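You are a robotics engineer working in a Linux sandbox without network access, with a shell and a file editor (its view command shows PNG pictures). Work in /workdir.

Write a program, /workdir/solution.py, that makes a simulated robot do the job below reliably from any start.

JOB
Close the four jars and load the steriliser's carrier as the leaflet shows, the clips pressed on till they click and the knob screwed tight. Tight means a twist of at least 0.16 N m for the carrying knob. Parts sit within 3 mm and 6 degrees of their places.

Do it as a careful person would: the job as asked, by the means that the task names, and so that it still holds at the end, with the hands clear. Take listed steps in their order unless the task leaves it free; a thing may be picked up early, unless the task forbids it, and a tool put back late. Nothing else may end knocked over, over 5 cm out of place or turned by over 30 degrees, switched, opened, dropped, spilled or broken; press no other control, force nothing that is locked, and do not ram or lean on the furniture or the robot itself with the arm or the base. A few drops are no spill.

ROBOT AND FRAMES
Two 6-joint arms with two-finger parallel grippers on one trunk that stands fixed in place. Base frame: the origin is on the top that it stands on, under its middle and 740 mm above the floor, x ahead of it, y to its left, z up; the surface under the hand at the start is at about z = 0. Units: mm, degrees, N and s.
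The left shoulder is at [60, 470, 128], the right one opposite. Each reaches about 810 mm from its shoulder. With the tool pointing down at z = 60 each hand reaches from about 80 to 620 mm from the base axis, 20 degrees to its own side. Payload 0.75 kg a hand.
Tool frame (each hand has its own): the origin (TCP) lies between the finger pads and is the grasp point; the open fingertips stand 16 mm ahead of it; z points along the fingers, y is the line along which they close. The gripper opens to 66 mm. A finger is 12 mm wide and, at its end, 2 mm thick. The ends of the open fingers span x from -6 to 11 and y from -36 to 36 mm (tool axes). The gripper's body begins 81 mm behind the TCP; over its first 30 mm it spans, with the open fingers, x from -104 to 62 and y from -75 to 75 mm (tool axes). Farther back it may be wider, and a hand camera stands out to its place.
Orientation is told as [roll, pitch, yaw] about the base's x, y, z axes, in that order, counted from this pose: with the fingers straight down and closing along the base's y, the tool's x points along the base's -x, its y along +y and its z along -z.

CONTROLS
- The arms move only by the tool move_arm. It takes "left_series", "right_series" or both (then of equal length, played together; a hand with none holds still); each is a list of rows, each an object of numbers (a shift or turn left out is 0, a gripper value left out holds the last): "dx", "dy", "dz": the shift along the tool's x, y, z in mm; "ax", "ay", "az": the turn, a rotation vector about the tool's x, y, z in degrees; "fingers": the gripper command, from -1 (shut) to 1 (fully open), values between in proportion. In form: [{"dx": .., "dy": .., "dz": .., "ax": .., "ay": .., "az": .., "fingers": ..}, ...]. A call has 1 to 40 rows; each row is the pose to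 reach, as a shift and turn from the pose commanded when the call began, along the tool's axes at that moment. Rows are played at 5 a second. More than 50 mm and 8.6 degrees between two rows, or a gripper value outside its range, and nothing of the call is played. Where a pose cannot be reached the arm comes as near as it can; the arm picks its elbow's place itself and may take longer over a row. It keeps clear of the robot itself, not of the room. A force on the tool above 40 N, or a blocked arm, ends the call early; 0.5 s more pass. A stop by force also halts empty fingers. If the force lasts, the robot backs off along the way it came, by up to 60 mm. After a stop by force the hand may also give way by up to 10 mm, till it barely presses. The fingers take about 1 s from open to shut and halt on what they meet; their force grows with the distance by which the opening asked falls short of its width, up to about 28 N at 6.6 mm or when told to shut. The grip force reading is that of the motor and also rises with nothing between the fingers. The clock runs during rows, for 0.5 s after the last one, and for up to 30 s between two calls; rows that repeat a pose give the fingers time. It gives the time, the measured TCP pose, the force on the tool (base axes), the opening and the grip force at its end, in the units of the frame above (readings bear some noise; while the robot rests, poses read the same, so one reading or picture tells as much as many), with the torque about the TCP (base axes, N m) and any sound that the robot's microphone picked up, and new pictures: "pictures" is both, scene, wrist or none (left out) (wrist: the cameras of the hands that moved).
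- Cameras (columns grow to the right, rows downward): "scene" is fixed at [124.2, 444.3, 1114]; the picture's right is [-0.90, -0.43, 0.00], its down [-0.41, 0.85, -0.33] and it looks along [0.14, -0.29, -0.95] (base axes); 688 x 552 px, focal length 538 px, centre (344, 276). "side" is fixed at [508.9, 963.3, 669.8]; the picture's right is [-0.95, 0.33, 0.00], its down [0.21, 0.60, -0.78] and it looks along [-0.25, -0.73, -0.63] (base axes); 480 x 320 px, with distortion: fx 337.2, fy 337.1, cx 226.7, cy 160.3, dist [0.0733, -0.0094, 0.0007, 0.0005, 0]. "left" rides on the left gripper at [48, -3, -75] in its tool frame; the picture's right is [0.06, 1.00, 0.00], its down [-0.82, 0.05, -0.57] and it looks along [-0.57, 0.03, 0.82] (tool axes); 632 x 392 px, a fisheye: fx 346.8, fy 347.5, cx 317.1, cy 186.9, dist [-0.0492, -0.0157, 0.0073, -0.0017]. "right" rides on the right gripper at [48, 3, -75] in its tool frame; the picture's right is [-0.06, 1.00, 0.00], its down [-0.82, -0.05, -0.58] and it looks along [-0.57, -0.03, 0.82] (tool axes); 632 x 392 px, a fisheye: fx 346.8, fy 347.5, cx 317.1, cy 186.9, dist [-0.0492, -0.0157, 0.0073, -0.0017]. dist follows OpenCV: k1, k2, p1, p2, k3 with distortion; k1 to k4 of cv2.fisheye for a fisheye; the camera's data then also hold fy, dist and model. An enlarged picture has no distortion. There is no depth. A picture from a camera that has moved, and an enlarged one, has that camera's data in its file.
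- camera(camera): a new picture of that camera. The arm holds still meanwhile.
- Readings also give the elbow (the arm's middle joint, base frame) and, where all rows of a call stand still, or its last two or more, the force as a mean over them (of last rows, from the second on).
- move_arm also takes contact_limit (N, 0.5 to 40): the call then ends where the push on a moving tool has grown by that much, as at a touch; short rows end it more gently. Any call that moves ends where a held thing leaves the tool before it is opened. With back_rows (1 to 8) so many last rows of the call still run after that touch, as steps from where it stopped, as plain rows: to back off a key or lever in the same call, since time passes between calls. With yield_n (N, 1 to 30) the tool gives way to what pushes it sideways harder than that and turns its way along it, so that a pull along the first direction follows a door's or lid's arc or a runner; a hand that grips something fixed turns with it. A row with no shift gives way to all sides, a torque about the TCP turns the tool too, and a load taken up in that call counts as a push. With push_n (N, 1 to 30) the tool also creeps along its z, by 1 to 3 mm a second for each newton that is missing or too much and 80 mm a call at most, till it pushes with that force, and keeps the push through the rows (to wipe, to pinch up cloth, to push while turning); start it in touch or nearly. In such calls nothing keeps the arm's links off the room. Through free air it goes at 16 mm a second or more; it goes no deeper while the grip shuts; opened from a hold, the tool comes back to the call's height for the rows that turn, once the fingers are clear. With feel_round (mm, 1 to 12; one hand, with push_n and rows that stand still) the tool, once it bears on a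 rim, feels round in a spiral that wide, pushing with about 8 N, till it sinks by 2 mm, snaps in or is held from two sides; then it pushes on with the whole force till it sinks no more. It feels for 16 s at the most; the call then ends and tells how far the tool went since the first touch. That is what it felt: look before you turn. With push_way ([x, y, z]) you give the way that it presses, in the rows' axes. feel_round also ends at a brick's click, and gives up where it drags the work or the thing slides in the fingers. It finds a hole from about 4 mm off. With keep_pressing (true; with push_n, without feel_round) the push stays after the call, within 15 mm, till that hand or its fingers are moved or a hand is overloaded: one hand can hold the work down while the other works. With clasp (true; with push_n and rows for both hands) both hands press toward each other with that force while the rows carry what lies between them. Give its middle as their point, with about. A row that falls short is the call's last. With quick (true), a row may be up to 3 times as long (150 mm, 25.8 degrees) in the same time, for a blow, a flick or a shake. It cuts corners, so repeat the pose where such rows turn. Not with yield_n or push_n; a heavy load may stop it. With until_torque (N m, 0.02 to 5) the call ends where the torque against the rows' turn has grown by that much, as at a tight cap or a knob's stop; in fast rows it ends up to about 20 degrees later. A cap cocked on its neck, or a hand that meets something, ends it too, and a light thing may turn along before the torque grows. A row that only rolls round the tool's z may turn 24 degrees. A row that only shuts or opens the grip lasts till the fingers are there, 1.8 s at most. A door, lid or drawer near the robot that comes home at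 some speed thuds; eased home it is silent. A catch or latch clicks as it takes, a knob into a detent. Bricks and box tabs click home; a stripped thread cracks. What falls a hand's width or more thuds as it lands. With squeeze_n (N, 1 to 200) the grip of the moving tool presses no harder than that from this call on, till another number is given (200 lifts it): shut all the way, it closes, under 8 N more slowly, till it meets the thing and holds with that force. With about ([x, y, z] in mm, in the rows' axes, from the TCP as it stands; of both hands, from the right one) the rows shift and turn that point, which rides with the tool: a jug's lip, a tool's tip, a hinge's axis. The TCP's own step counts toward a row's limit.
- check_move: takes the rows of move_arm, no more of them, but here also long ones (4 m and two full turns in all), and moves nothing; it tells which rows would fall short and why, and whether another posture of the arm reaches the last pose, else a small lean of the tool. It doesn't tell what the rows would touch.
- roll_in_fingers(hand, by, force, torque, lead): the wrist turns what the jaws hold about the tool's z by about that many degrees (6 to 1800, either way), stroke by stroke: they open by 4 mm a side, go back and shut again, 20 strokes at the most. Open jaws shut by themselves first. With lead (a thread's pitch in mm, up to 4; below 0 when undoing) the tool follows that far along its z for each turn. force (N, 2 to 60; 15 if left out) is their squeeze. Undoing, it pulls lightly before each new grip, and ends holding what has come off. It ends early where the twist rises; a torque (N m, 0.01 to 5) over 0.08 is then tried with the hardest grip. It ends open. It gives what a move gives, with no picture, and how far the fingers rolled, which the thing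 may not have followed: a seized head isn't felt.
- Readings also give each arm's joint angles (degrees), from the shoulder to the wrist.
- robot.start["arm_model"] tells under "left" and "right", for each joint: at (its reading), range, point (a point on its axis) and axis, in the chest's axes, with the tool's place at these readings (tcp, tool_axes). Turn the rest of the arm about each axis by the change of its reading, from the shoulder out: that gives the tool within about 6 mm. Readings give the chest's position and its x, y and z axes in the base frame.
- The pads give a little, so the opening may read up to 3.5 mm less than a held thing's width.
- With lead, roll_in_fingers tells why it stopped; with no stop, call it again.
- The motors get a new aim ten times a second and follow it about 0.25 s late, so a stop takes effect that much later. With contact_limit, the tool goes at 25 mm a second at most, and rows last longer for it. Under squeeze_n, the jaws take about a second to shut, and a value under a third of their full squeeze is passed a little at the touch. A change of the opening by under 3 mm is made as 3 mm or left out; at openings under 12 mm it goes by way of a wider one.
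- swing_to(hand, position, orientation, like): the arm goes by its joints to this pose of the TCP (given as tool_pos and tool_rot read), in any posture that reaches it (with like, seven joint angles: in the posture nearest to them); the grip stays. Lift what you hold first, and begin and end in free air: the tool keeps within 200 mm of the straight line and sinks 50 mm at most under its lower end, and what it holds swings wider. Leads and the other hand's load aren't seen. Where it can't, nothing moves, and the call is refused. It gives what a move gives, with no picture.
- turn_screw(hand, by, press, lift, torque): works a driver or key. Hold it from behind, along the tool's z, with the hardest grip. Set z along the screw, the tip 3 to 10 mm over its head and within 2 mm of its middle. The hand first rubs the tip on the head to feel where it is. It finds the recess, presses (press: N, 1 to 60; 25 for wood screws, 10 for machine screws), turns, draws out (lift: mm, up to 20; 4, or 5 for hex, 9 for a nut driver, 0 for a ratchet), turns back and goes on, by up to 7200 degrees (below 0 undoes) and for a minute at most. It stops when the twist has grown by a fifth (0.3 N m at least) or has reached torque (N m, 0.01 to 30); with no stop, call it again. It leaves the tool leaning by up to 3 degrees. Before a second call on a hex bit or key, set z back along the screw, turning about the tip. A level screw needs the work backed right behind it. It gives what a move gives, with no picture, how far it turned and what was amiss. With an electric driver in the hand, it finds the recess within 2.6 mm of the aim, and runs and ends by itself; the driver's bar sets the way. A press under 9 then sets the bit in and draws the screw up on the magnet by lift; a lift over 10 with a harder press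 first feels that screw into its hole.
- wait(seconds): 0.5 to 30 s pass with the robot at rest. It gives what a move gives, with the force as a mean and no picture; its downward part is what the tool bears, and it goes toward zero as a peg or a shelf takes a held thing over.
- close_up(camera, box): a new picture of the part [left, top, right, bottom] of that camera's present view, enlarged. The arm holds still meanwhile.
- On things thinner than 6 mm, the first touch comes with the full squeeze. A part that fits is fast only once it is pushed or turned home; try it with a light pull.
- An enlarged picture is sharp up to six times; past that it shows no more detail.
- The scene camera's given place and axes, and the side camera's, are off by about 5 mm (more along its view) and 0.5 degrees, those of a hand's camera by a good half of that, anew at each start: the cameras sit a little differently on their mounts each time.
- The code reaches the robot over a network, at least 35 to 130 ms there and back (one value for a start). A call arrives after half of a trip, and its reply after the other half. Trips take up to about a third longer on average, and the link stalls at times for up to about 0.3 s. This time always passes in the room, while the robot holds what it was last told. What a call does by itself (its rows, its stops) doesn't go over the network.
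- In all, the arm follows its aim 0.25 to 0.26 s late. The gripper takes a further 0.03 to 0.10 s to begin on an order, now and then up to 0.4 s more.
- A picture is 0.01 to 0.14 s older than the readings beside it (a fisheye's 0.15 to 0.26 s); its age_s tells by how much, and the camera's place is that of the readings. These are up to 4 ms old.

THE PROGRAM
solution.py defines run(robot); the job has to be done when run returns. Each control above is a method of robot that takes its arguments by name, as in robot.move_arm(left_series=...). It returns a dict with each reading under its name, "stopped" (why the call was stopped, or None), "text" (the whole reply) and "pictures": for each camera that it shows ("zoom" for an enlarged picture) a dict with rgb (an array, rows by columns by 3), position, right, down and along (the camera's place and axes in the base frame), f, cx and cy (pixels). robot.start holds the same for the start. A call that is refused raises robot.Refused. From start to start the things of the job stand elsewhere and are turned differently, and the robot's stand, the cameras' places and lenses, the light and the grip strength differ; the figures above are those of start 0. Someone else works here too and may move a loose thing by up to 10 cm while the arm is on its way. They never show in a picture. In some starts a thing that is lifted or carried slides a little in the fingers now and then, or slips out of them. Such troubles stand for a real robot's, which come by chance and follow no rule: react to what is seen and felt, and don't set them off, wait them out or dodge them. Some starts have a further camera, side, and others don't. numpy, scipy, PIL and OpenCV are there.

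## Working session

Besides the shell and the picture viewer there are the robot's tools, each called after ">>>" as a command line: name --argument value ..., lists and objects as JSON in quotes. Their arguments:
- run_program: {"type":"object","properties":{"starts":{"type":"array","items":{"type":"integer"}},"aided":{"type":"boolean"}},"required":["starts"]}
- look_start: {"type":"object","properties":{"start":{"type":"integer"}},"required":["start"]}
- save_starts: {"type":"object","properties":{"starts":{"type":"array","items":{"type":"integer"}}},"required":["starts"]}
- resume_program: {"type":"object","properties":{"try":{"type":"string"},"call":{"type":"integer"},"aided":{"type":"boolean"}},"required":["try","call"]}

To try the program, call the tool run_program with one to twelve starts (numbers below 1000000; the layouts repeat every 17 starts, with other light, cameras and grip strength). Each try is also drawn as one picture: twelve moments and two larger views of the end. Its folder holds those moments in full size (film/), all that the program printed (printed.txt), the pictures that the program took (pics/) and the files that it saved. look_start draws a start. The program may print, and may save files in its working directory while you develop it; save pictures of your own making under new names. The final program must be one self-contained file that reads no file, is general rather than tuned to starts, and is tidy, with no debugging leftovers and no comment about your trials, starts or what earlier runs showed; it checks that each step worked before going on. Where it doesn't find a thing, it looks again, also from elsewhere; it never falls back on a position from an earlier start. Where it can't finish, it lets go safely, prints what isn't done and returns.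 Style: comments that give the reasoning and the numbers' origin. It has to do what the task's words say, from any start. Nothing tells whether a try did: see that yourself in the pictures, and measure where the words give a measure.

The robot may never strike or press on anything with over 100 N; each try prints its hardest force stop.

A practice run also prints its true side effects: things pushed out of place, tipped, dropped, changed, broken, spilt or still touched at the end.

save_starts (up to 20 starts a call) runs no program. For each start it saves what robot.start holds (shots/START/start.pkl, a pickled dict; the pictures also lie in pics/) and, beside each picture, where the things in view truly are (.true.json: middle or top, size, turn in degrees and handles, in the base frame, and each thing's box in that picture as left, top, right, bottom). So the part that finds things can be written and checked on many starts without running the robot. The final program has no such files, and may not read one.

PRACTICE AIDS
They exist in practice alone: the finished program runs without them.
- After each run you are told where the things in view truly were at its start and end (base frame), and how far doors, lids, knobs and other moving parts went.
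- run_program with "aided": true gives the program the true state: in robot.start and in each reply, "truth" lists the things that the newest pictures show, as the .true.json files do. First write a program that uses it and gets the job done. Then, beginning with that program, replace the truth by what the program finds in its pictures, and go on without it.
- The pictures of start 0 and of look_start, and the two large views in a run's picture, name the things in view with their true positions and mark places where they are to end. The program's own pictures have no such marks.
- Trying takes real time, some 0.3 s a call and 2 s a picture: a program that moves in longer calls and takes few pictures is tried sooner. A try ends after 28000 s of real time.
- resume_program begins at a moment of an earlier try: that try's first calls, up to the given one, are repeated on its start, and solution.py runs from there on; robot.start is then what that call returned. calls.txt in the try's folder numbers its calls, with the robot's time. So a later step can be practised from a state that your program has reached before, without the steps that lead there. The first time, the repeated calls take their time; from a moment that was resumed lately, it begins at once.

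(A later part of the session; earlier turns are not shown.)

```bash
cd /workdir && cat src/j_hands.py
```

```text
# ---------------------------------------------------------------------------------------------
# Taking things and putting them down
# ---------------------------------------------------------------------------------------------

def vantage(arm, tool, points, balls, blocks, pillars, mask, rolls):
    """The posture in free air, close to this tool pose, from which the camera best sees the points.

    mask is the camera's view with the fingers, and what they hold, marked as hidden.
    """
    aside, back, up, inward, roll = grid([0, 12, 25, 40, 60, 80], [0, 30, 55], [0, 15, 35, 60, 90, 120], [0, 35], rolls).T
    home = unit((SHOULDERS[arm.side] - tool)[:2, 3])
    tools = shift(*np.outer(home, inward), up) @ tool @ turn("z", roll) @ shift(aside, 0, -back)
    postures = arm.solve(tools)
    gaps = arm_clearance(arm, postures, balls, blocks, 14)
    able = arm.allows(postures) & (gaps > 4)
    if not able.any():
        raise Trouble(f"the {arm.side} hand has no room to look")
    cameras, points = arm.camera(postures[able]), points[::len(points) // 60 + 1]
    seen = (mask.shows(mask.at(np.eye(4)).pixels(apply(inverse(cameras), points)), 12)
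            & [unobstructed(points, camera[:3, 3], pillars) for camera in cameras]).mean(1)
    # A grazing view tells little about the distance.
    grazing = np.maximum(0.55 - unit(cameras[:, :3, 3] - points.mean(0))[:, 2], 0)
    costs = length(tools[:, :3, 3] - tool[:3, 3]) / 450 + np.abs(roll) / 900 + (14 - gaps) / 25
    return postures[able][np.argmax(seen - grazing - costs[able])]


class Load:
    """A thing in a hand. held is its pose in the tool frame, width the opening that it left."""

    PIVOT = TIP - [0, 0, 6]     # the middle of what the pads touch
    # How far the held pose may be off (mm and degrees along the tool's axes). The closing fingers
    # centre a thing and square it to their pads; later it moves little, unless it slides.
    NEW, KNOWN, SLID = [0.6, 2, 0.6, 0.7, 0.9, 3], [0.4, 0.3, 0.4, 0.4, 1, 0.5], [4, 2, 4, 3, 6, 4]

    def __init__(self, arm, thing, grip, held):
        self.arm, self.thing, self.grip, self.held, self.width = arm, thing, grip, held, arm.opening
        self.handling = HANDLING[thing.kind]
        self.taken_at, self.taken_from = arm.tool(), thing.pose

    @property
    def pose(self):
        return self.arm.tool() @ self.held

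    def balls(self):
        points = apply(self.held, self.thing.kind.points[::4])
        return np.vstack([hand_balls(self.width), np.column_stack([points, np.full(len(points), 2)])])

    def masked(self, view):
        """The view without the held thing; a seal hides only what lies behind its ring."""
        if self.thing.kind is SEAL:
            for part in turn("z", np.arange(0, 360, 20)):
                view.hide(apply(self.pose @ part, grid([21.5, 29.5], [-5, 5], [0, 4])), 2)
            view.hide(apply(self.pose, grid([26, 40], [-6, 6], [0, 4])), 2)
        else:
            view.hide(apply(self.pose, self.thing.kind.points), 4)
        return view

    def fit(self, shape, view, doubt, reach, spins=()):
        """The held pose that best fits a view given in the tool frame."""
        swings = [turn(axis, times * size) for axis, size in zip("yz", doubt[4:]) for times in (0, -1, 1, -2, 2)]
        guesses = [*(shift(*self.PIVOT) @ np.array(swings) @ shift(*-self.PIVOT) @ self.held),
                   *(self.held @ turn("z", spin) for spin in spins)]
        modes = np.column_stack([about(self.PIVOT, self.held, doubt),
                                 gap(self.held @ turn("z", max(spins, default=0) / 2), self.held)])
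        return locate(shape, view, guesses, modes, reach, 1, np.eye(3)[:, [0, 2, 1]], centred=True)

    def check(self, usual=KNOWN):
        """See in a picture of the hand whether the thing has slid along the pads or swung on them.

        Much of it is hidden by the fingers, and a free fit would wander along the line of sight.
        So it is held to the usual doubt, unless a slide clearly fits better.
        """
        arm, self.thing.pose = self.arm, self.pose
        view = arm.picture(self.thing.points, 40)
        shape = self.thing.shape_from(view.eye)
        view = view.at(inverse(arm.tool()) @ view.pose)
        # A seal that slides between the pads spins about its own middle.
        spins = (-5, 5, -10, 10, -15, 15) if self.thing.kind is SEAL else ()
        held, slid = self.fit(shape, view, usual, usual[1] + 1), self.fit(shape, view, self.SLID, 10, spins)
        # Where little of it shows, some slide always fits a bit better.
        fit = slid if slid.score > held.score + 0.06 and (slid.seen > 0.45 or held.score < self.handling.sure) else held
        slide = to_six(shift(*-self.PIVOT) @ fit.pose @ self.grip.pose @ shift(*self.PIVOT))
        log('in hand',self.thing.kind.name,gap(fit.pose,self.held),'score %.2f %.2f seen %.2f'%(held.score,slid.score,fit.seen),'open',arm.opening,'slide',slide,'WIDE %s'%'!' if fit is slid else '');show(view,shape,fit.pose)  # DEV
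        if fit.score < self.handling.sure or abs(arm.opening - self.width) > 4:
            raise Trouble(f"the {self.thing.kind.name} is not held as it should be")
        self.held = fit.pose
        # Beyond this the fingers would be in the way at the seat; so it gets a new grip if it can.
        if self.handling.rests and (length(slide[[0, 2]]) > 8 or length(slide[3:5]) > 11):
            raise Trouble(f"the {self.thing.kind.name} hangs askew")


class Hands(Bench):
    """Moves one thing at a time, and measures it with the hand camera at every step."""

    def __init__(self, robot):
        super().__init__(robot)
        self.load = None

    def pillars(self, thing):
        """What may stand between a camera and the thing that it looks at."""
        return [(*other.pose[:2, 3], 27, other.points[:, 2].max()) for other in self.all(*JARS, LID)
                if lean(other.pose) < 10 and length((other.pose - thing.pose)[:2, 3]) > 20]

    def masked(self, view, thing):
        """The view without the load, and without the clips that lie higher than the thing."""
        for clip in self.all(CLIP):
            if clip.middle[2] > thing.middle[2] + 5 and not (self.load and self.load.thing is clip):
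                view.hide(clip.points, 4)
        return self.load.masked(view) if self.load else view

    def fit(self, arm, thing, spread, settled=False):
        """Fit the thing within spread mm of where it is thought to be, in a new picture.

        The height of a settled thing is known, which counts where only a part of it is in sight.
        """
        view = arm.picture(thing.points, 30 + 2 * spread)
        view = self.masked(view, thing)
        shape, pillars = thing.shape_from(view.eye), self.pillars(thing)
        yaws = [0] if lean(thing.pose) < 10 and thing.kind not in (SEAL, CLIP, CARRIER) else [0, -spread / 2, spread / 2]
        guesses = [nudge(thing.pose, [0, 0, z, 0, 0, yaw]) for z in ([0] if settled else [0, -2, 2]) for yaw in yaws]
        pivot = apply(thing.pose, [shape.edges[:, POINT].mean(0)])[0]
        doubt = [spread, spread, 0.8, 0.5, 0.5, 4] if settled else [3, 3, 2, 1.5, 1.5, 4]
        fit = locate(shape, view, guesses, about(pivot, thing.pose, doubt), spread, max(0.7, spread / 10),
                     pillars=pillars, centred=settled)
        log('measure',thing.kind.name,'moved',gap(fit.pose,thing.pose),'score %.2f seen %.2f'%(fit.score,fit.seen));show(view,shape,fit.pose,pillars)  # DEV
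        return fit

    def measure(self, arm, thing, spread, settled=False):
        """The thing's pose. Where it isn't found at once, it is looked for farther round."""
        for reach in (spread, 2 * spread + 4):
            fit = self.fit(arm, thing, reach, settled)
            if fit.score > thing.kind.enough[1] and fit.seen > 0.1:
                return fit.pose
        raise Lost(thing)

    def bulk(self, arm):
        if self.load and self.load.arm is arm:
            return self.load.balls(), self.blocks(self.load.thing)
        return super().bulk(arm)

    def go_by_joints(self, arm, posture, pace=40):
        """Glass and rubber hang by the pads' friction alone, so a load is carried more slowly."""
        super().go_by_joints(arm, posture, 28 if self.load else pace)

    def look_at(self, arm, thing, tool, spread, settled=False):
        """Measure a thing from close to this tool pose."""
        mask = arm.without_fingers(arm.lens, arm.opening)
        points = apply(thing.pose, thing.shape_from((tool @ arm.mount)[:3, 3] + 60 * UP).edges[:, POINT])
        if thing.kind is CARRIER:   # only the part that the load is to go into matters
            points = points[length((points - (tool @ self.load.held)[:3, 3])[:, :2]) < 40]
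        # An empty hand may also roll its camera round to a better side.
        mask, rolls = (self.load.masked(mask), [0]) if self.load else (mask, [0, 90, -90, 180])
        self.go_by_joints(arm, vantage(arm, tool, points, *self.bulk(arm), self.pillars(thing), mask, rolls))
        return self.measure(arm, thing, spread, settled)

    def take(self, arm, thing, grip, blocks):
        """Grip the thing and lift it out of its place."""
        self.use(arm)
        arm.set_fingers(grip.opening)
        thing.pose, skew = best_turn(arm, thing, grip, thing.pose, blocks, picking=True)
        thing.pose = self.look_at(arm, thing, grip.swivelled(thing.pose, skew) @ grip.pose, 14)
        tool = grip.swivelled(thing.pose, skew) @ grip.pose
        joints = arm.solve(np.array([tool, tool @ BACK_OFF]))
        if (np.any((joints < JOINT_LOW - 4) | (joints > JOINT_HIGH + 4))
                or arm_clearance(arm, joints, hand_balls(grip.opening)[24:], blocks).min() < -3):
            raise Trouble(f"the {thing.kind.name} lies otherwise than was planned for")
        self.go_to(arm, tool @ BACK_OFF)
        arm.settle(tool @ shift(0, 0, -22), TIP, -tool[:3, 2], 1.5)
        # Someone may have moved it since, so one last look before the fingers go down round it.
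        fit = self.fit(arm, thing, 3, settled=True)
        if fit.seen > 0.3 and fit.score < 0.6 * thing.kind.enough[1]:
            raise Lost(thing)
        try:
            self.close_in(arm, tool)
        except Trouble:
            self.open_up(arm, grip.opening)
            raise
        arm.set_fingers(0)
        log('gripped',arm.opening,arm.reply[arm.side+'_finger_force'],'skew',skew)  # DEV
        # The pads give by up to 3.5 mm, and a rubber wall by some more.
        if not max(1, grip.width - 6) < arm.opening < grip.width + 6:
            self.open_up(arm, grip.opening)
            raise Trouble(f"the {thing.kind.name} was missed")
        self.load = Load(arm, thing, grip, inverse(arm.tool()) @ tool @ inverse(grip.pose))
        if thing.kind in JARS and gravity_load(arm.joints)[1] > MOST_LOAD:
            self.draw_in(blocks)
        self.lift(self.load.handling.lift)
        self.load.check(Load.NEW)     # only now does it hang by the grip, and show if it tips

    @staticmethod
    def close_in(arm, tool):
        """Bring the open fingers round a thing in one go if they can, since rocking may push it away."""
        for short in (8, 0):
            arm.advance(tool @ shift(0, 0, -short), catch_up=True)
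            log('  in',short,arm.miss(tool @ shift(0, 0, -short), TIP))  # DEV
            arm.check_free(tool @ shift(0, 0, -short), TIP, 6)
        if length(arm.miss(tool, TIP)) > 1.6:
            arm.settle(tool, TIP, -tool[:3, 2], 1.3)

    def draw_in(self, blocks):
        """Slide the load over the table toward the shoulder, till that has the strength to lift it."""
        load, arm = self.load, self.load.arm
        aside, way, yaw = grid(np.arange(-60, 61, 15), [30, 50, 70, 90, 110], [0, -10, 10, -20, 20]).T
        home = np.radians(bearing((SHOULDERS[arm.side] - load.pose)[:2, 3]) + aside)
        steps = np.column_stack([way * np.cos(home), way * np.sin(home), 0 * way, 0 * way, 0 * way, yaw])
        tools = nudge(shift(0, 0, 4) @ arm.tool(), np.linspace(0.1, 1, 10)[:, None, None] * steps)
        gaps = arm_clearance(arm, arm.solve(shift(0, 0, 10) @ tools), load.balls(), blocks).min(0)
        costs = (posture_cost(arm, tools).max(0) + way / 400 + np.exp(-gaps.clip(0) / 4)
                 + np.maximum(gravity_load(arm.solve(tools[-1]))[:, 1] - MOST_LOAD + 0.5, 0))
        best = np.argmin(np.where(gaps > 1, costs, np.inf))
        log('DRAW',steps[best],costs[best],gaps[best],gravity_load(arm.joints)[1],gravity_load(arm.solve(tools[-1,best]))[1])  # DEV
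        if gaps[best] > 1 and np.isfinite(costs[best]):
            try:
                arm.go(arm.solve(tools[:, best]), pace=10)
            finally:
                # Should it have to be put back, then here.
                sunk = shift(0, 0, load.taken_at[2, 3] - arm.tool()[2, 3])
                load.taken_at, load.taken_from = sunk @ arm.tool(), sunk @ load.pose
            log('  drawn',arm.miss(tools[-1,best],TIP),arm.reply[arm.side+'_wrist_force'])  # DEV

    def lift(self, height):
        """At a stretch the joints' friction may swallow most of a lift, so what is missing is made up."""
        arm = self.load.arm
        tool = shift(0, 0, height) @ arm.tool()
        for _ in range(4):
            arm.go(arm.line(tool), pace=10)
            log('  lift',arm.miss(tool,TIP))  # DEV
            if arm.miss(tool, TIP)[2] > -5:
                break

    def carry(self, place, blocks, hosts=()):
        """Bring the load to just above its place. Tells the tool's pose for it at the place.

        Of the hosts that the load is to sit on, the first that shows is measured from nearly the
        same posture, so that what errors the arm has left cancel out.
        """
        load, arm = self.load, self.load.arm
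        self.use(arm)
        lift = shift(0, 0, load.handling.lift)
        place, _ = best_turn(arm, load.thing, load.grip, place, blocks)
        for host in hosts:
            try:
                pose = self.look_at(arm, host, lift @ place @ inverse(load.held), 3, settled=True)
            except Lost:
                if host is hosts[-1]:
                    raise
                continue
            place = shift(*apply(pose @ inverse(host.pose), [place[:3, 3]])[0] - place[:3, 3]) @ place
            host.pose[:2, 3] = pose[:2, 3]
            break
        self.go_to(arm, lift @ place @ inverse(load.held))
        load.check()
        return place @ inverse(load.held)

    def lower(self, tool, mouth, to=-1.5):
        """Lower the load through the mouth of its place; tells how far above the place it stopped."""
        arm, foot = self.load.arm, self.load.held[:3, 3]
        arm.settle(shift(0, 0, mouth + 3) @ tool, foot, UP, (0.6, 0.6, 2.0))
        for height in np.linspace(mouth + 3, to, int((mouth + 3 - to) / 10) + 2)[1:]:
            stopped = arm.advance(shift(0, 0, height) @ tool)
            log('  down',round(height,1),arm.miss(tool, foot),arm.reply[arm.side+'_wrist_force'],arm.reply['stopped'],arm.reply.get('heard'))  # DEV
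            if stopped:
                raise Trouble(f"the {arm.side} arm was stopped: {stopped}")
            # The arm gives by about 1 mm for each newton, so lagging by 7 mm means a light touch.
            if arm.miss(tool, foot)[2] > height + 7:
                break
        return arm.miss(tool, foot)[2]

    @staticmethod
    def open_up(arm, opening):
        arm.set_fingers(opening)
        arm.go(arm.line(arm.tool() @ BACK_OFF), pace=10)

    def let_go(self, pose=None):
        """Open the hand and draw it back. The load comes to lie in this pose, if that is known."""
        load, self.load = self.load, None
        load.thing.pose = load.pose if pose is None else pose
        self.open_up(load.arm, load.grip.opening)

    def put_down(self, place, blocks):
        """Set the load on the table or the rack, and let go only once it has come down."""
        for _ in range(3):
            tool = self.carry(place, blocks)
            if self.lower(tool, 0) < 5:
                return self.let_go(tool @ self.load.held)
            self.lift(10)
        raise Trouble(f"the {self.load.thing.kind.name} does not come down")

    def confirm_load(self):
        """After a trouble, find out whether the hand still holds its load."""
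        load = self.load
        load.arm.set_fingers(0)
        if load.arm.opening < max(1, load.width - 4):
            self.load, load.thing.pose = None, load.pose
            raise Lost(load.thing)
        load.width = load.arm.opening

    def put_back(self):
        """Free the hand where it took its load: however that hangs, there is room for both."""
        load = self.load
        self.go_to(load.arm, shift(0, 0, load.handling.lift) @ load.taken_at)
        load.arm.follow(load.arm.line(load.taken_at), pace=5, learn=False, contact_limit=20)
        self.let_go(load.taken_from)

    def set_down(self):
        """As a last resort, lower the load straight down till something bears it."""
        arm = self.load.arm
        drop = apply(self.load.pose, self.load.thing.kind.points)[:, 2].min() + 3
        arm.follow(arm.line(shift(0, 0, -drop) @ arm.tool()), pace=5, learn=False, contact_limit=8)
        self.let_go()

    def reach_over(self, arm, tools, opening, blocks, costs=0):
        """Choose the handiest of these tool poses, and bring the hand to just above it."""
        costs = stance_cost(arm, tools, opening, 18, blocks) + costs
        if not np.isfinite(costs.min()):
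            raise Trouble(f"the {arm.side} hand has no room")
        arm.set_fingers(opening)
        self.go_to(arm, shift(0, 0, 18) @ tools[costs.argmin()])
        return tools[costs.argmin()]
```

```bash
cd /workdir && cat src/k_job.py
```

```text
# ---------------------------------------------------------------------------------------------
# The job
# ---------------------------------------------------------------------------------------------

# The knob drops 3.5 mm over its stud before the thread begins; it sinks by 1.25 mm a turn.
THREAD, PITCH = 8.5, 1.25
TIGHT = 0.42    # N m as read: twice what is asked, with the wrist's friction on top


class Seat:
    """A place for one thing, given in the carrier's frame. In a stack it is centred on the seat below."""

    def __init__(self, kind, local, below=None):
        self.kind, self.local, self.below, self.thing = kind, local, below, None

    @property
    def stack(self):
        return [self.below.thing, *self.below.stack] if self.below else []

    def pose(self, carrier):
        pose = carrier.pose @ self.local
        if self.below and self.below.thing:
            pose[:2, 3] = self.below.thing.pose[:2, 3]
        return pose

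    def miss(self, thing, carrier):
        """A thing's shift from this seat along the seat's axes, and its turn about the upright."""
        local = inverse(self.pose(carrier)) @ thing.pose
        return local[:3, 3], wrap(bearing(local[:3, 0]), 360 / len(HANDLING[self.kind].turns))


def leaflet_steps():
    """The leaflet's steps in their order, each a list of seats that may be filled in any order.

    Its view from above, with the tube at the top, gives each jar's ring and each seal's tab, and
    has all clips lie crosswise.
    """
    stacks = []
    for jar, ring, tab in zip(JARS, (135, 45, 225, 315), (135, 45, 45, 135)):
        foot, stack = turn("z", ring) @ shift(RING_RADIUS, 0, SEAT_LEVEL) @ turn("z", -ring), [None]
        for kind, height, yaw in ((jar, 0, 0), (SEAL, 77, tab), (LID, 74.1, 0), (CLIP, 91.1, 0)):
            stack.append(Seat(kind, foot @ shift(0, 0, height) @ turn("z", yaw), stack[-1]))
        stacks.append(stack[1:])
    return [*map(list, zip(*stacks)), [Seat(KNOB, shift(0, 0, WASHER_TOP))], [Seat(THERMOMETER, shift(0, TUBE_Y, SEAT_LEVEL))]]


def askew(tools, direction):
    """A cost for fingers that do not close along this direction."""
    return 2 * np.sin(np.radians(bearing(tools[:, :3, 1]) - bearing(direction))) ** 2


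def all_round(pose, make, *arguments):
    """The tool poses that make() gives for each tilt, at each turn about the pose's z axis."""
    height, *rest = arguments
    return ((pose @ turn("z", ROUND))[:, None] @ np.array([make(height, tilt, *rest) for tilt in TILTS])).reshape(-1, 4, 4)


class Job(Hands):
    SPARE_TRIES = 10    # for each thing

    def __init__(self, robot):
        super().__init__(robot)
        self.steps = leaflet_steps()
        self.failures = []      # (thing, arm, grip) of the moves that went wrong
        self.move = None
        self.handy = set()      # things that need not be brought out before their turn
        self.tight = False

    @property
    def seated(self):
        return [seat.thing for step in self.steps for seat in step if seat.thing]

    def loose(self, kind):
        return [thing for thing in self.all(kind) if thing not in self.seated]

    # ----- one thing

    def choose(self, seats):
        """The next thing and its seat: as few things as possible should have to change hands."""
        things = list(dict.fromkeys(thing for seat in seats for thing in self.loose(seat.kind)))
        handling = HANDLING[seats[0].kind]
        places = np.array([seat.pose(self.carrier) for seat in seats])
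        at_things = grip_costs(self.arms, handling, np.array([thing.pose for thing in things]))
        costs = np.minimum(at_things[:, None] + 1.5 * grip_costs(self.arms, handling, places), 4).min(3)
        for (i, thing), (j, seat) in itertools.product(enumerate(things), enumerate(seats)):
            costs[i, j] += 1e3 * (thing.kind is not seat.kind) + 2 * sum(failed is thing for failed, *_ in self.failures)
            # One that lies askew on a seat has to be seen to before another is put there.
            costs[i, j] -= 100 * (length((thing.pose - places[j])[:2, 3]) < 35)
        pairs = zip(*optimize.linear_sum_assignment(costs.min(2)))
        i, j = min(pairs, key=lambda pair: np.min(costs[pair] + [arm in self.parked for arm in self.arms]))
        return things[i], seats[j]

    def fetch(self, thing, seat, coming=()):
        """Get the thing into a grip that can seat it, by way of the table where it needs another.

        With blocks that are yet to come, it is only brought to a place where it can wait.
        """
        for _ in range(6):
            under = [other for other in self.seated if length((other.pose - thing.pose)[:2, 3]) < 20]
            here, there = self.blocks(thing, *under), self.blocks(thing, *seat.stack)
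            self.move = thing, None, None
            arm, grip, stop = plan(self.arms, thing, seat.pose(self.carrier), here, there,
                                   [failure[1:] for failure in self.failures], coming)
            self.move = thing, arm, grip
            self.take(arm, thing, grip, here)
            if stop is None:
                return
            self.put_down(stop, [*here, *coming])
            if coming:
                return
        raise Trouble(f"the {thing.kind.name} does not get to its place")

    def bring_out(self, seat):
        """Move the things of this seat's kind that the closed jars would hem in, while a hand gets at them."""
        # The jars have 2 mm of play, and what only the scene camera has seen is known to about 4 mm.
        coming = [part + [0, 0, 0, 0, 0, 6, 4] for upper in itertools.chain(*self.steps[:4])
                  for part in Thing(upper.kind, upper.pose(self.carrier)).blocks()]
        for thing in self.loose(seat.kind):
            if thing not in self.handy:
                now, later = (grip_costs(self.arms, HANDLING[seat.kind], thing.pose[None], blocks, picking=True).min()
                              for blocks in (self.blocks(thing), self.blocks(thing, *self.all(*JARS)) + coming))
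                if later > now + 0.5 and len(self.failures) < 3:
                    log('BRING OUT',thing.kind.name,thing.middle,now,later)  # DEV
                    self.fetch(thing, seat, coming)
                if np.isfinite(min(now, later)):    # else a loose jar may be in the way, which will go
                    self.handy.add(thing)

    def put_in(self, seat):
        """Lower the load into its seat. Where it lands on the rim, it is lifted and aimed anew."""
        load = self.load
        hosts = [thing for thing in seat.stack if thing.kind is not LID] or [self.carrier]     # glass hardly shows
        load.arm.heard = ""
        for _ in range(3):
            tool = self.carry(seat.pose(self.carrier), self.blocks(load.thing, *seat.stack), hosts)
            self.cur=(tool,seat);snap(self)  # DEV
            mouth = load.handling.mouth
            if seat.kind is KNOB:
                if self.lower(tool, mouth, THREAD - 4) < mouth + 2 and self.start_thread(tool):
                    return tool
            elif self.lower(tool, mouth, load.grip.drop or -1.5) < max(0.6 * mouth, load.grip.drop + 4.5):
                return tool
            load.arm.go(load.arm.line(shift(0, 0, load.handling.lift) @ tool), pace=10)
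        raise Trouble(f"the {seat.kind.name} does not go in")

    def fill(self, thing, seat):
        if not self.load:
            self.fetch(thing, seat)
        arm = self.load.arm
        tool = self.put_in(seat)
        self.let_go()
        if seat.kind is KNOB:
            thing.pose = shift(0, 0, THREAD) @ seat.pose(self.carrier)
        elif seat.kind is CLIP and "snap" in arm.heard:
            thing.pose = seat.pose(self.carrier)    # a soft one snaps on while it is lowered
        else:
            thing.pose = self.look_at(arm, thing, tool, 5)
            offset, _ = seat.miss(thing, self.carrier)
            log('LET GO',thing.kind.name,*seat.miss(thing,self.carrier),lean(thing.pose));truth(thing.kind.name,thing.middle)  # DEV
            # A seal or a clip stands high, and may lean, until it is pressed; the tube has some play.
            high, leaning = (7, 9) if seat.kind in (SEAL, CLIP, THERMOMETER) else (4.5, 3.5)
            if length(offset[:2]) > 4.5 or abs(offset[2]) > high or lean(thing.pose) > leaning:
                raise Trouble(f"the {thing.kind.name} sits askew")
        if seat.kind is SEAL:
            self.press_seal(arm, thing, seat, tool)
        if seat.kind is CLIP and "snap" not in arm.heard:
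            self.press_clip(arm, thing, seat, tool)
        seat.thing = thing
        log('PLACED',thing.kind.name,*seat.miss(thing,self.carrier),lean(thing.pose),'t',arm.reply['t']);truth(thing.kind.name,thing.middle);snap(self)  # DEV

    # ----- seals and clips

    def press(self, arm, thing, seat, top, opening, direction, forces):
        """Press with the fingertips on the thing's top, harder step by step, or till it snaps."""
        flat = shift(*thing.pose[:2, 3], seat.pose(self.carrier)[2, 3]) @ turn("z", bearing(direction))
        tools = all_round(flat, touch, top)
        tool = self.reach_over(arm, tools, opening, self.blocks(thing, *seat.stack), askew(tools, direction))
        arm.settle(shift(0, 0, 8) @ tool, TIP, UP, (0.8, 0.8, 2))
        arm.advance(shift(0, 0, -2) @ tool)
        for force in forces:
            log('  press',arm.miss(tool,TIP),arm.reply[arm.side+'_wrist_force'],arm.reply['stopped'],arm.reply.get('heard'))  # DEV
            if arm.stopped or "snap" in arm.heard:
                break
            arm.bear_down(force)
        log('  press',arm.miss(tool,TIP),arm.reply[arm.side+'_wrist_force'],arm.reply['stopped'],arm.reply.get('heard'))  # DEV
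        arm.go(arm.line(shift(0, 0, 20) @ tool), pace=10)

    def square_seal(self, arm, seal, seat):
        """Pinch seal and flange together. That centres the seal, and the jar is turned with its tab."""
        axis = shift(*seal.pose[:2, 3] / 2 + seat.below.thing.pose[:2, 3] / 2, SEAT_LEVEL)
        tools = all_round(axis, pinch, 74.5, 2)
        on_tab = askew(tools, seal.pose[:3, 0]) < 0.4       # within 27 degrees of it
        tool = self.reach_over(arm, tools, FULL_OPENING, self.blocks(seal, *seat.stack),
                               np.where(on_tab, np.inf, askew(tools, seal.pose[:3, 2])))
        arm.settle(tool, TIP, UP, (1.2, 1.2, 1.3))
        arm.set_fingers(0)
        _, yaw = seat.miss(seal, self.carrier)
        arm.advance(axis @ turn("z", -yaw) @ inverse(axis) @ tool)
        seal.pose = axis @ turn("z", -yaw) @ inverse(axis) @ seal.pose
        self.open_up(arm, FULL_OPENING)

    def press_seal(self, arm, seal, seat, tool):
        """A seal rests on the lip's chamfer until it is pushed down on both sides, with some 10 N."""
        for done in range(4):
            if lean(seal.pose) > 2.2 or abs(seat.miss(seal, self.carrier)[1]) > 2.5:
                self.square_seal(arm, seal, seat)
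                seal.pose = self.look_at(arm, seal, tool, 4)
            self.press(arm, seal, seat, 4, 50, seal.pose[:3, 2], [9, 9])
            seal.pose = self.look_at(arm, seal, tool, 4)
            log('PRESSED',*seat.miss(seal,self.carrier),lean(seal.pose));truth('seal',seal.middle)  # DEV
            if lean(seal.pose) < 1.3 + 0.4 * done and abs(seat.miss(seal, self.carrier)[1]) < 2.5 + 0.5 * done:
                return
        raise Trouble("the seal does not lie flat")

    def press_clip(self, arm, clip, seat, tool):
        """Press till it snaps. It cannot be shifted afterwards, so it has to sit true before."""
        seal = seat.stack[1]
        for _ in range(3):
            # The jar has 2 mm of play in its ring, and the clip may have pushed it.
            fit = self.fit(arm, seal, 3, settled=True)
            if fit.score > 0.5 and fit.seen > 0.25:
                seat.below.thing.pose[:2, 3] = seal.pose[:2, 3] = fit.pose[:2, 3]
            offset, yaw = seat.miss(clip, self.carrier)
            log('CLIP',offset,yaw,lean(clip.pose))  # DEV
            if abs(offset[1]) > 2 or abs(yaw) > 3:
                raise Trouble("the clip sits askew")
            # The robot ends a push at 40 N.
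            self.press(arm, clip, seat, 10.4, 0, clip.pose[:3, 1], [4] * 10)
            if "snap" in arm.heard:
                clip.pose = seat.pose(self.carrier)
                return
            arm.set_fingers(50)
            clip.pose = self.look_at(arm, clip, tool, 5)
        raise Trouble("the clip does not snap on")

    # ----- the knob

    @staticmethod
    def stroke(arm, tool):
        """The readings between which the wrist rolls the knob.

        A leaning tool tips its pads as it rolls, and is rolled only as far as keeps that under 11 degrees.
        """
        tilt = 180 - lean(tool)
        if tilt < 11:
            return -150, 150
        half = np.degrees(np.arcsin(np.sin(np.radians(11)) / np.sin(np.radians(tilt))))
        return np.clip(arm.solve(tool)[5] + [-half, half], -160, 160)

    @staticmethod
    def twist(arm):
        """The torque on the wrist's last joint. Its friction makes up about 0.05 N m of it."""
        return abs(arm.read_pose(arm.reply)[:3, 2] @ arm.reply[arm.side + "_wrist_torque"])

    def spin(self, arm, last):
        """Roll the knob on to this reading of the wrist; tells whether it has met resistance."""
        # With 14 N the pads slip at about 0.35 N m, which spares the thread when the knob seats.
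        arm.set_fingers(0, 14)
        for part in np.diff(np.linspace(arm.aim[5], last, int((last - arm.aim[5]) / 100) + 2)):
            stopped = arm.roll(part, 15, until_torque=0.15)
            log('  roll',arm.joints[5].round(1),round(self.twist(arm),2),arm.tool()[:3,3],arm.reply[arm.side+'_wrist_force'],stopped,arm.reply.get('heard'))  # DEV
            if stopped or self.twist(arm) > 0.2:
                return True
        return False

    def wring(self, arm):
        """Tighten with the full grip. The soft wrist gives 0.16 N m a degree, so single degrees dose it."""
        arm.set_fingers(0)
        twists = []
        while len(twists) < 14 and max(twists, default=0) < TIGHT:
            stopped = arm.roll(1, 2)
            log('  tighten',arm.joints[5].round(1),round(self.twist(arm),2),stopped,arm.reply.get('heard'))  # DEV
            if stopped:
                raise Trouble(f"the {arm.side} arm was stopped: {stopped}")
            twists.append(self.twist(arm))
        # Where the pads slip short of that, a steady 0.3 N m still leaves 0.16 beyond the most friction.
        return twists[-1] >= TIGHT or np.mean(twists[-6:]) > 0.3

    def start_thread(self, tool):
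        """Give the knob a first turn, and try with a pull of some 5 N whether the thread has taken."""
        arm = self.load.arm
        arm.roll(min(120, self.stroke(arm, tool)[1] - arm.aim[5]), 12, until_torque=0.25)
        before = arm.tool()
        arm.follow(arm.line(shift(0, 0, 8) @ before), pace=4, learn=False)
        log('PULL',arm.tool()[2,3]-before[2,3],arm.reply[arm.side+'_wrist_force'],arm.opening)  # DEV
        return arm.tool()[2, 3] - before[2, 3] < 4

    def tighten_knob(self):
        """Screw the knob down stroke by stroke, with the hand following it."""
        seat, handling = self.steps[4][0], HANDLING[KNOB]
        knob, place, blocks = seat.thing, seat.pose(self.carrier), self.blocks(seat.thing)
        costs = grip_costs(self.arms, handling, place[None], blocks)[0] + [2 * grip.cost for grip in handling.grips]
        best = np.unravel_index(costs.argmin(), costs.shape)
        arm, grip = self.arms[best[0]], handling.grips[best[1]]
        self.use(arm)
        arm.set_fingers(grip.opening)
        tool = best_turn(arm, knob, grip, place, blocks)[0] @ grip.pose
        with contextlib.suppress(Lost):     # it cannot leave its post, which tells its place well enough
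            knob.pose[:2, 3] = self.look_at(arm, knob, tool, 4, settled=True)[:2, 3]
        tool = shift(*(knob.pose - place)[:2, 3]) @ tool
        first, last = self.stroke(arm, tool)
        log('KNOB',arm.side,180-lean(tool),first,last,(knob.pose-place)[:3,3])  # DEV
        felt = False
        for done in range(int(3 * THREAD / PITCH * 360 / (last - first))):
            # Tipped pads may bind, so resistance is tried with a fresh grip in the middle of a stroke.
            roll = (first + last) / 2 if felt else first
            start = arm.tool(np.append(arm.solve(shift(0, 0, knob.pose[2, 3] - WASHER_TOP) @ tool)[:5], roll))
            if done:
                arm.go([np.append(arm.joints[:5], roll)])
            else:
                self.go_to(arm, start @ BACK_OFF)
                arm.go(arm.line(start), pace=10)
            arm.settle(start, [0, 0, 0], UP, (0.8, 0.8, 2))
            tight = felt and self.wring(arm)
            felt = not felt and self.spin(arm, last)
            knob.pose[2, 3] = max(WASHER_TOP, knob.pose[2, 3] - PITCH * (arm.joints[5] - roll) / 360)
            arm.set_fingers(grip.opening)
            if tight:
                break
        self.open_up(arm, grip.opening)
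        log('TIGHT',tight,done,knob.pose[:3,3],'t',arm.reply['t'])  # DEV
        with contextlib.suppress(Lost):     # unseen, its height goes by the turns
            knob.pose = self.look_at(arm, knob, tool, 4)
        log('TIGHT',knob.pose[:3,3])  # DEV
        if not tight or knob.pose[2, 3] > WASHER_TOP + 3.5:
            raise Trouble("the knob does not come tight on its washer")
        self.tight = True
        snap(self)  # DEV

    # ----- the whole job

    def attempt(self, action, tries):
        """Do something, and after each trouble put things in order and try again."""
        trouble = None
        for _ in range(tries):
            try:
                self.recover(trouble)
                return action()
            except Trouble as new:
                print("Trouble:", new)
                log('TROUBLE',new,_tb.format_exc().splitlines()[-6:-1:2]);snap(self)  # DEV
                trouble = new
                if self.move:
                    self.failures.append(self.move)
                    self.move = None
        raise trouble

    def recover(self, trouble):
        """Free the hand, and find what has been lost."""
        if self.load:
            self.confirm_load()
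            # The thermometer's stand has less play than its tube, so the thermometer is kept in hand.
            if self.load.handling.rests:
                self.put_back()
        if not isinstance(trouble, Lost):
            return
        lost = trouble.thing
        self.lost.append(lost)
        if lost in (self.carrier, *self.seated):
            # The carrier may have been pushed. Only what is missed three times is taken to have left it.
            if self.follow_carrier() or lost is self.carrier or self.lost.count(lost) < 3:
                return
            for seat in itertools.chain(*self.steps):
                if lost in (seat.thing, *seat.stack):
                    seat.thing = None
        self.things.remove(lost)
        self.find(lost.kind, lost)

    def follow_carrier(self):
        """Find the carrier, and tell whether it has been pushed; what stands in it has gone along."""
        self.clear_view()
        pose = self.carrier.pose
        for spread, step, yaws in ((120, 4, np.arange(-40, 41, 4)), (4, 0.8, [0, -2, 2])):
            view = self.close_up(apply(pose, CARRIER.points * (1 + spread / 107)))
            fit = locate(CARRIER_SHAPE, view, pose @ turn("z", yaws), [8, 8, 1, 0.2, 0.2, 5], spread, step)
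            pose = levelled(fit.pose)
        log('carrier now',gap(pose,self.carrier.pose),fit.score)  # DEV
        if fit.score < 0.4:
            raise Lost(self.carrier)
        move = pose @ inverse(self.carrier.pose)
        for thing in (self.carrier, *self.seated):
            thing.pose = move @ thing.pose
        return length(gap(pose, inverse(move) @ pose)) > 4

    def advance(self):
        """Do the next thing in the first step of the leaflet that is not complete."""
        if self.steps[4][0].thing and not self.tight:
            return self.tighten_knob()
        seats, *later = filter(None, ([seat for seat in step if seat.thing is None] for step in self.steps))
        for step in later[:-1]:     # the thermometer, which comes last, can only wait in its stand
            self.bring_out(step[0])
        if not any(self.loose(seat.kind) for seat in seats):
            self.find(seats[0].kind)
            if not self.loose(seats[0].kind):
                raise Hopeless(f"no {seats[0].kind.name} is to be found")
        self.fill(*self.choose(seats))
        self.move, self.failures = None, []

    def work(self):
        while self.undone():
            self.attempt(self.advance, self.SPARE_TRIES)

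    def withdraw(self):
        """Set down what a hand still holds, and fold both arms away."""
        for action in (self.confirm_load, self.put_back, self.set_down):
            if self.load:
                try_to(action)
        for arm in self.arms:
            try_to(self.park, arm)

    def undone(self):
        names = [seat.kind.name for step in self.steps for seat in step if seat.thing is None]
        return ([f"{name} not in place ({names.count(name)})" for name in dict.fromkeys(names)]
                + ["knob not tight"] * (not self.tight))


def try_to(action, *arguments):
    try:
        action(*arguments)
    except (Trouble, Hopeless) as trouble:
        print("Gave up:", trouble)


def run(robot):
    job = Job(robot)
    try_to(lambda: (job.attempt(job.set_up, 3), job.work()))
    job.withdraw()
    if job.undone():
        print("Not done:", "; ".join(job.undone()))
    else:
        print("The jars are closed and the carrier is loaded.")
```

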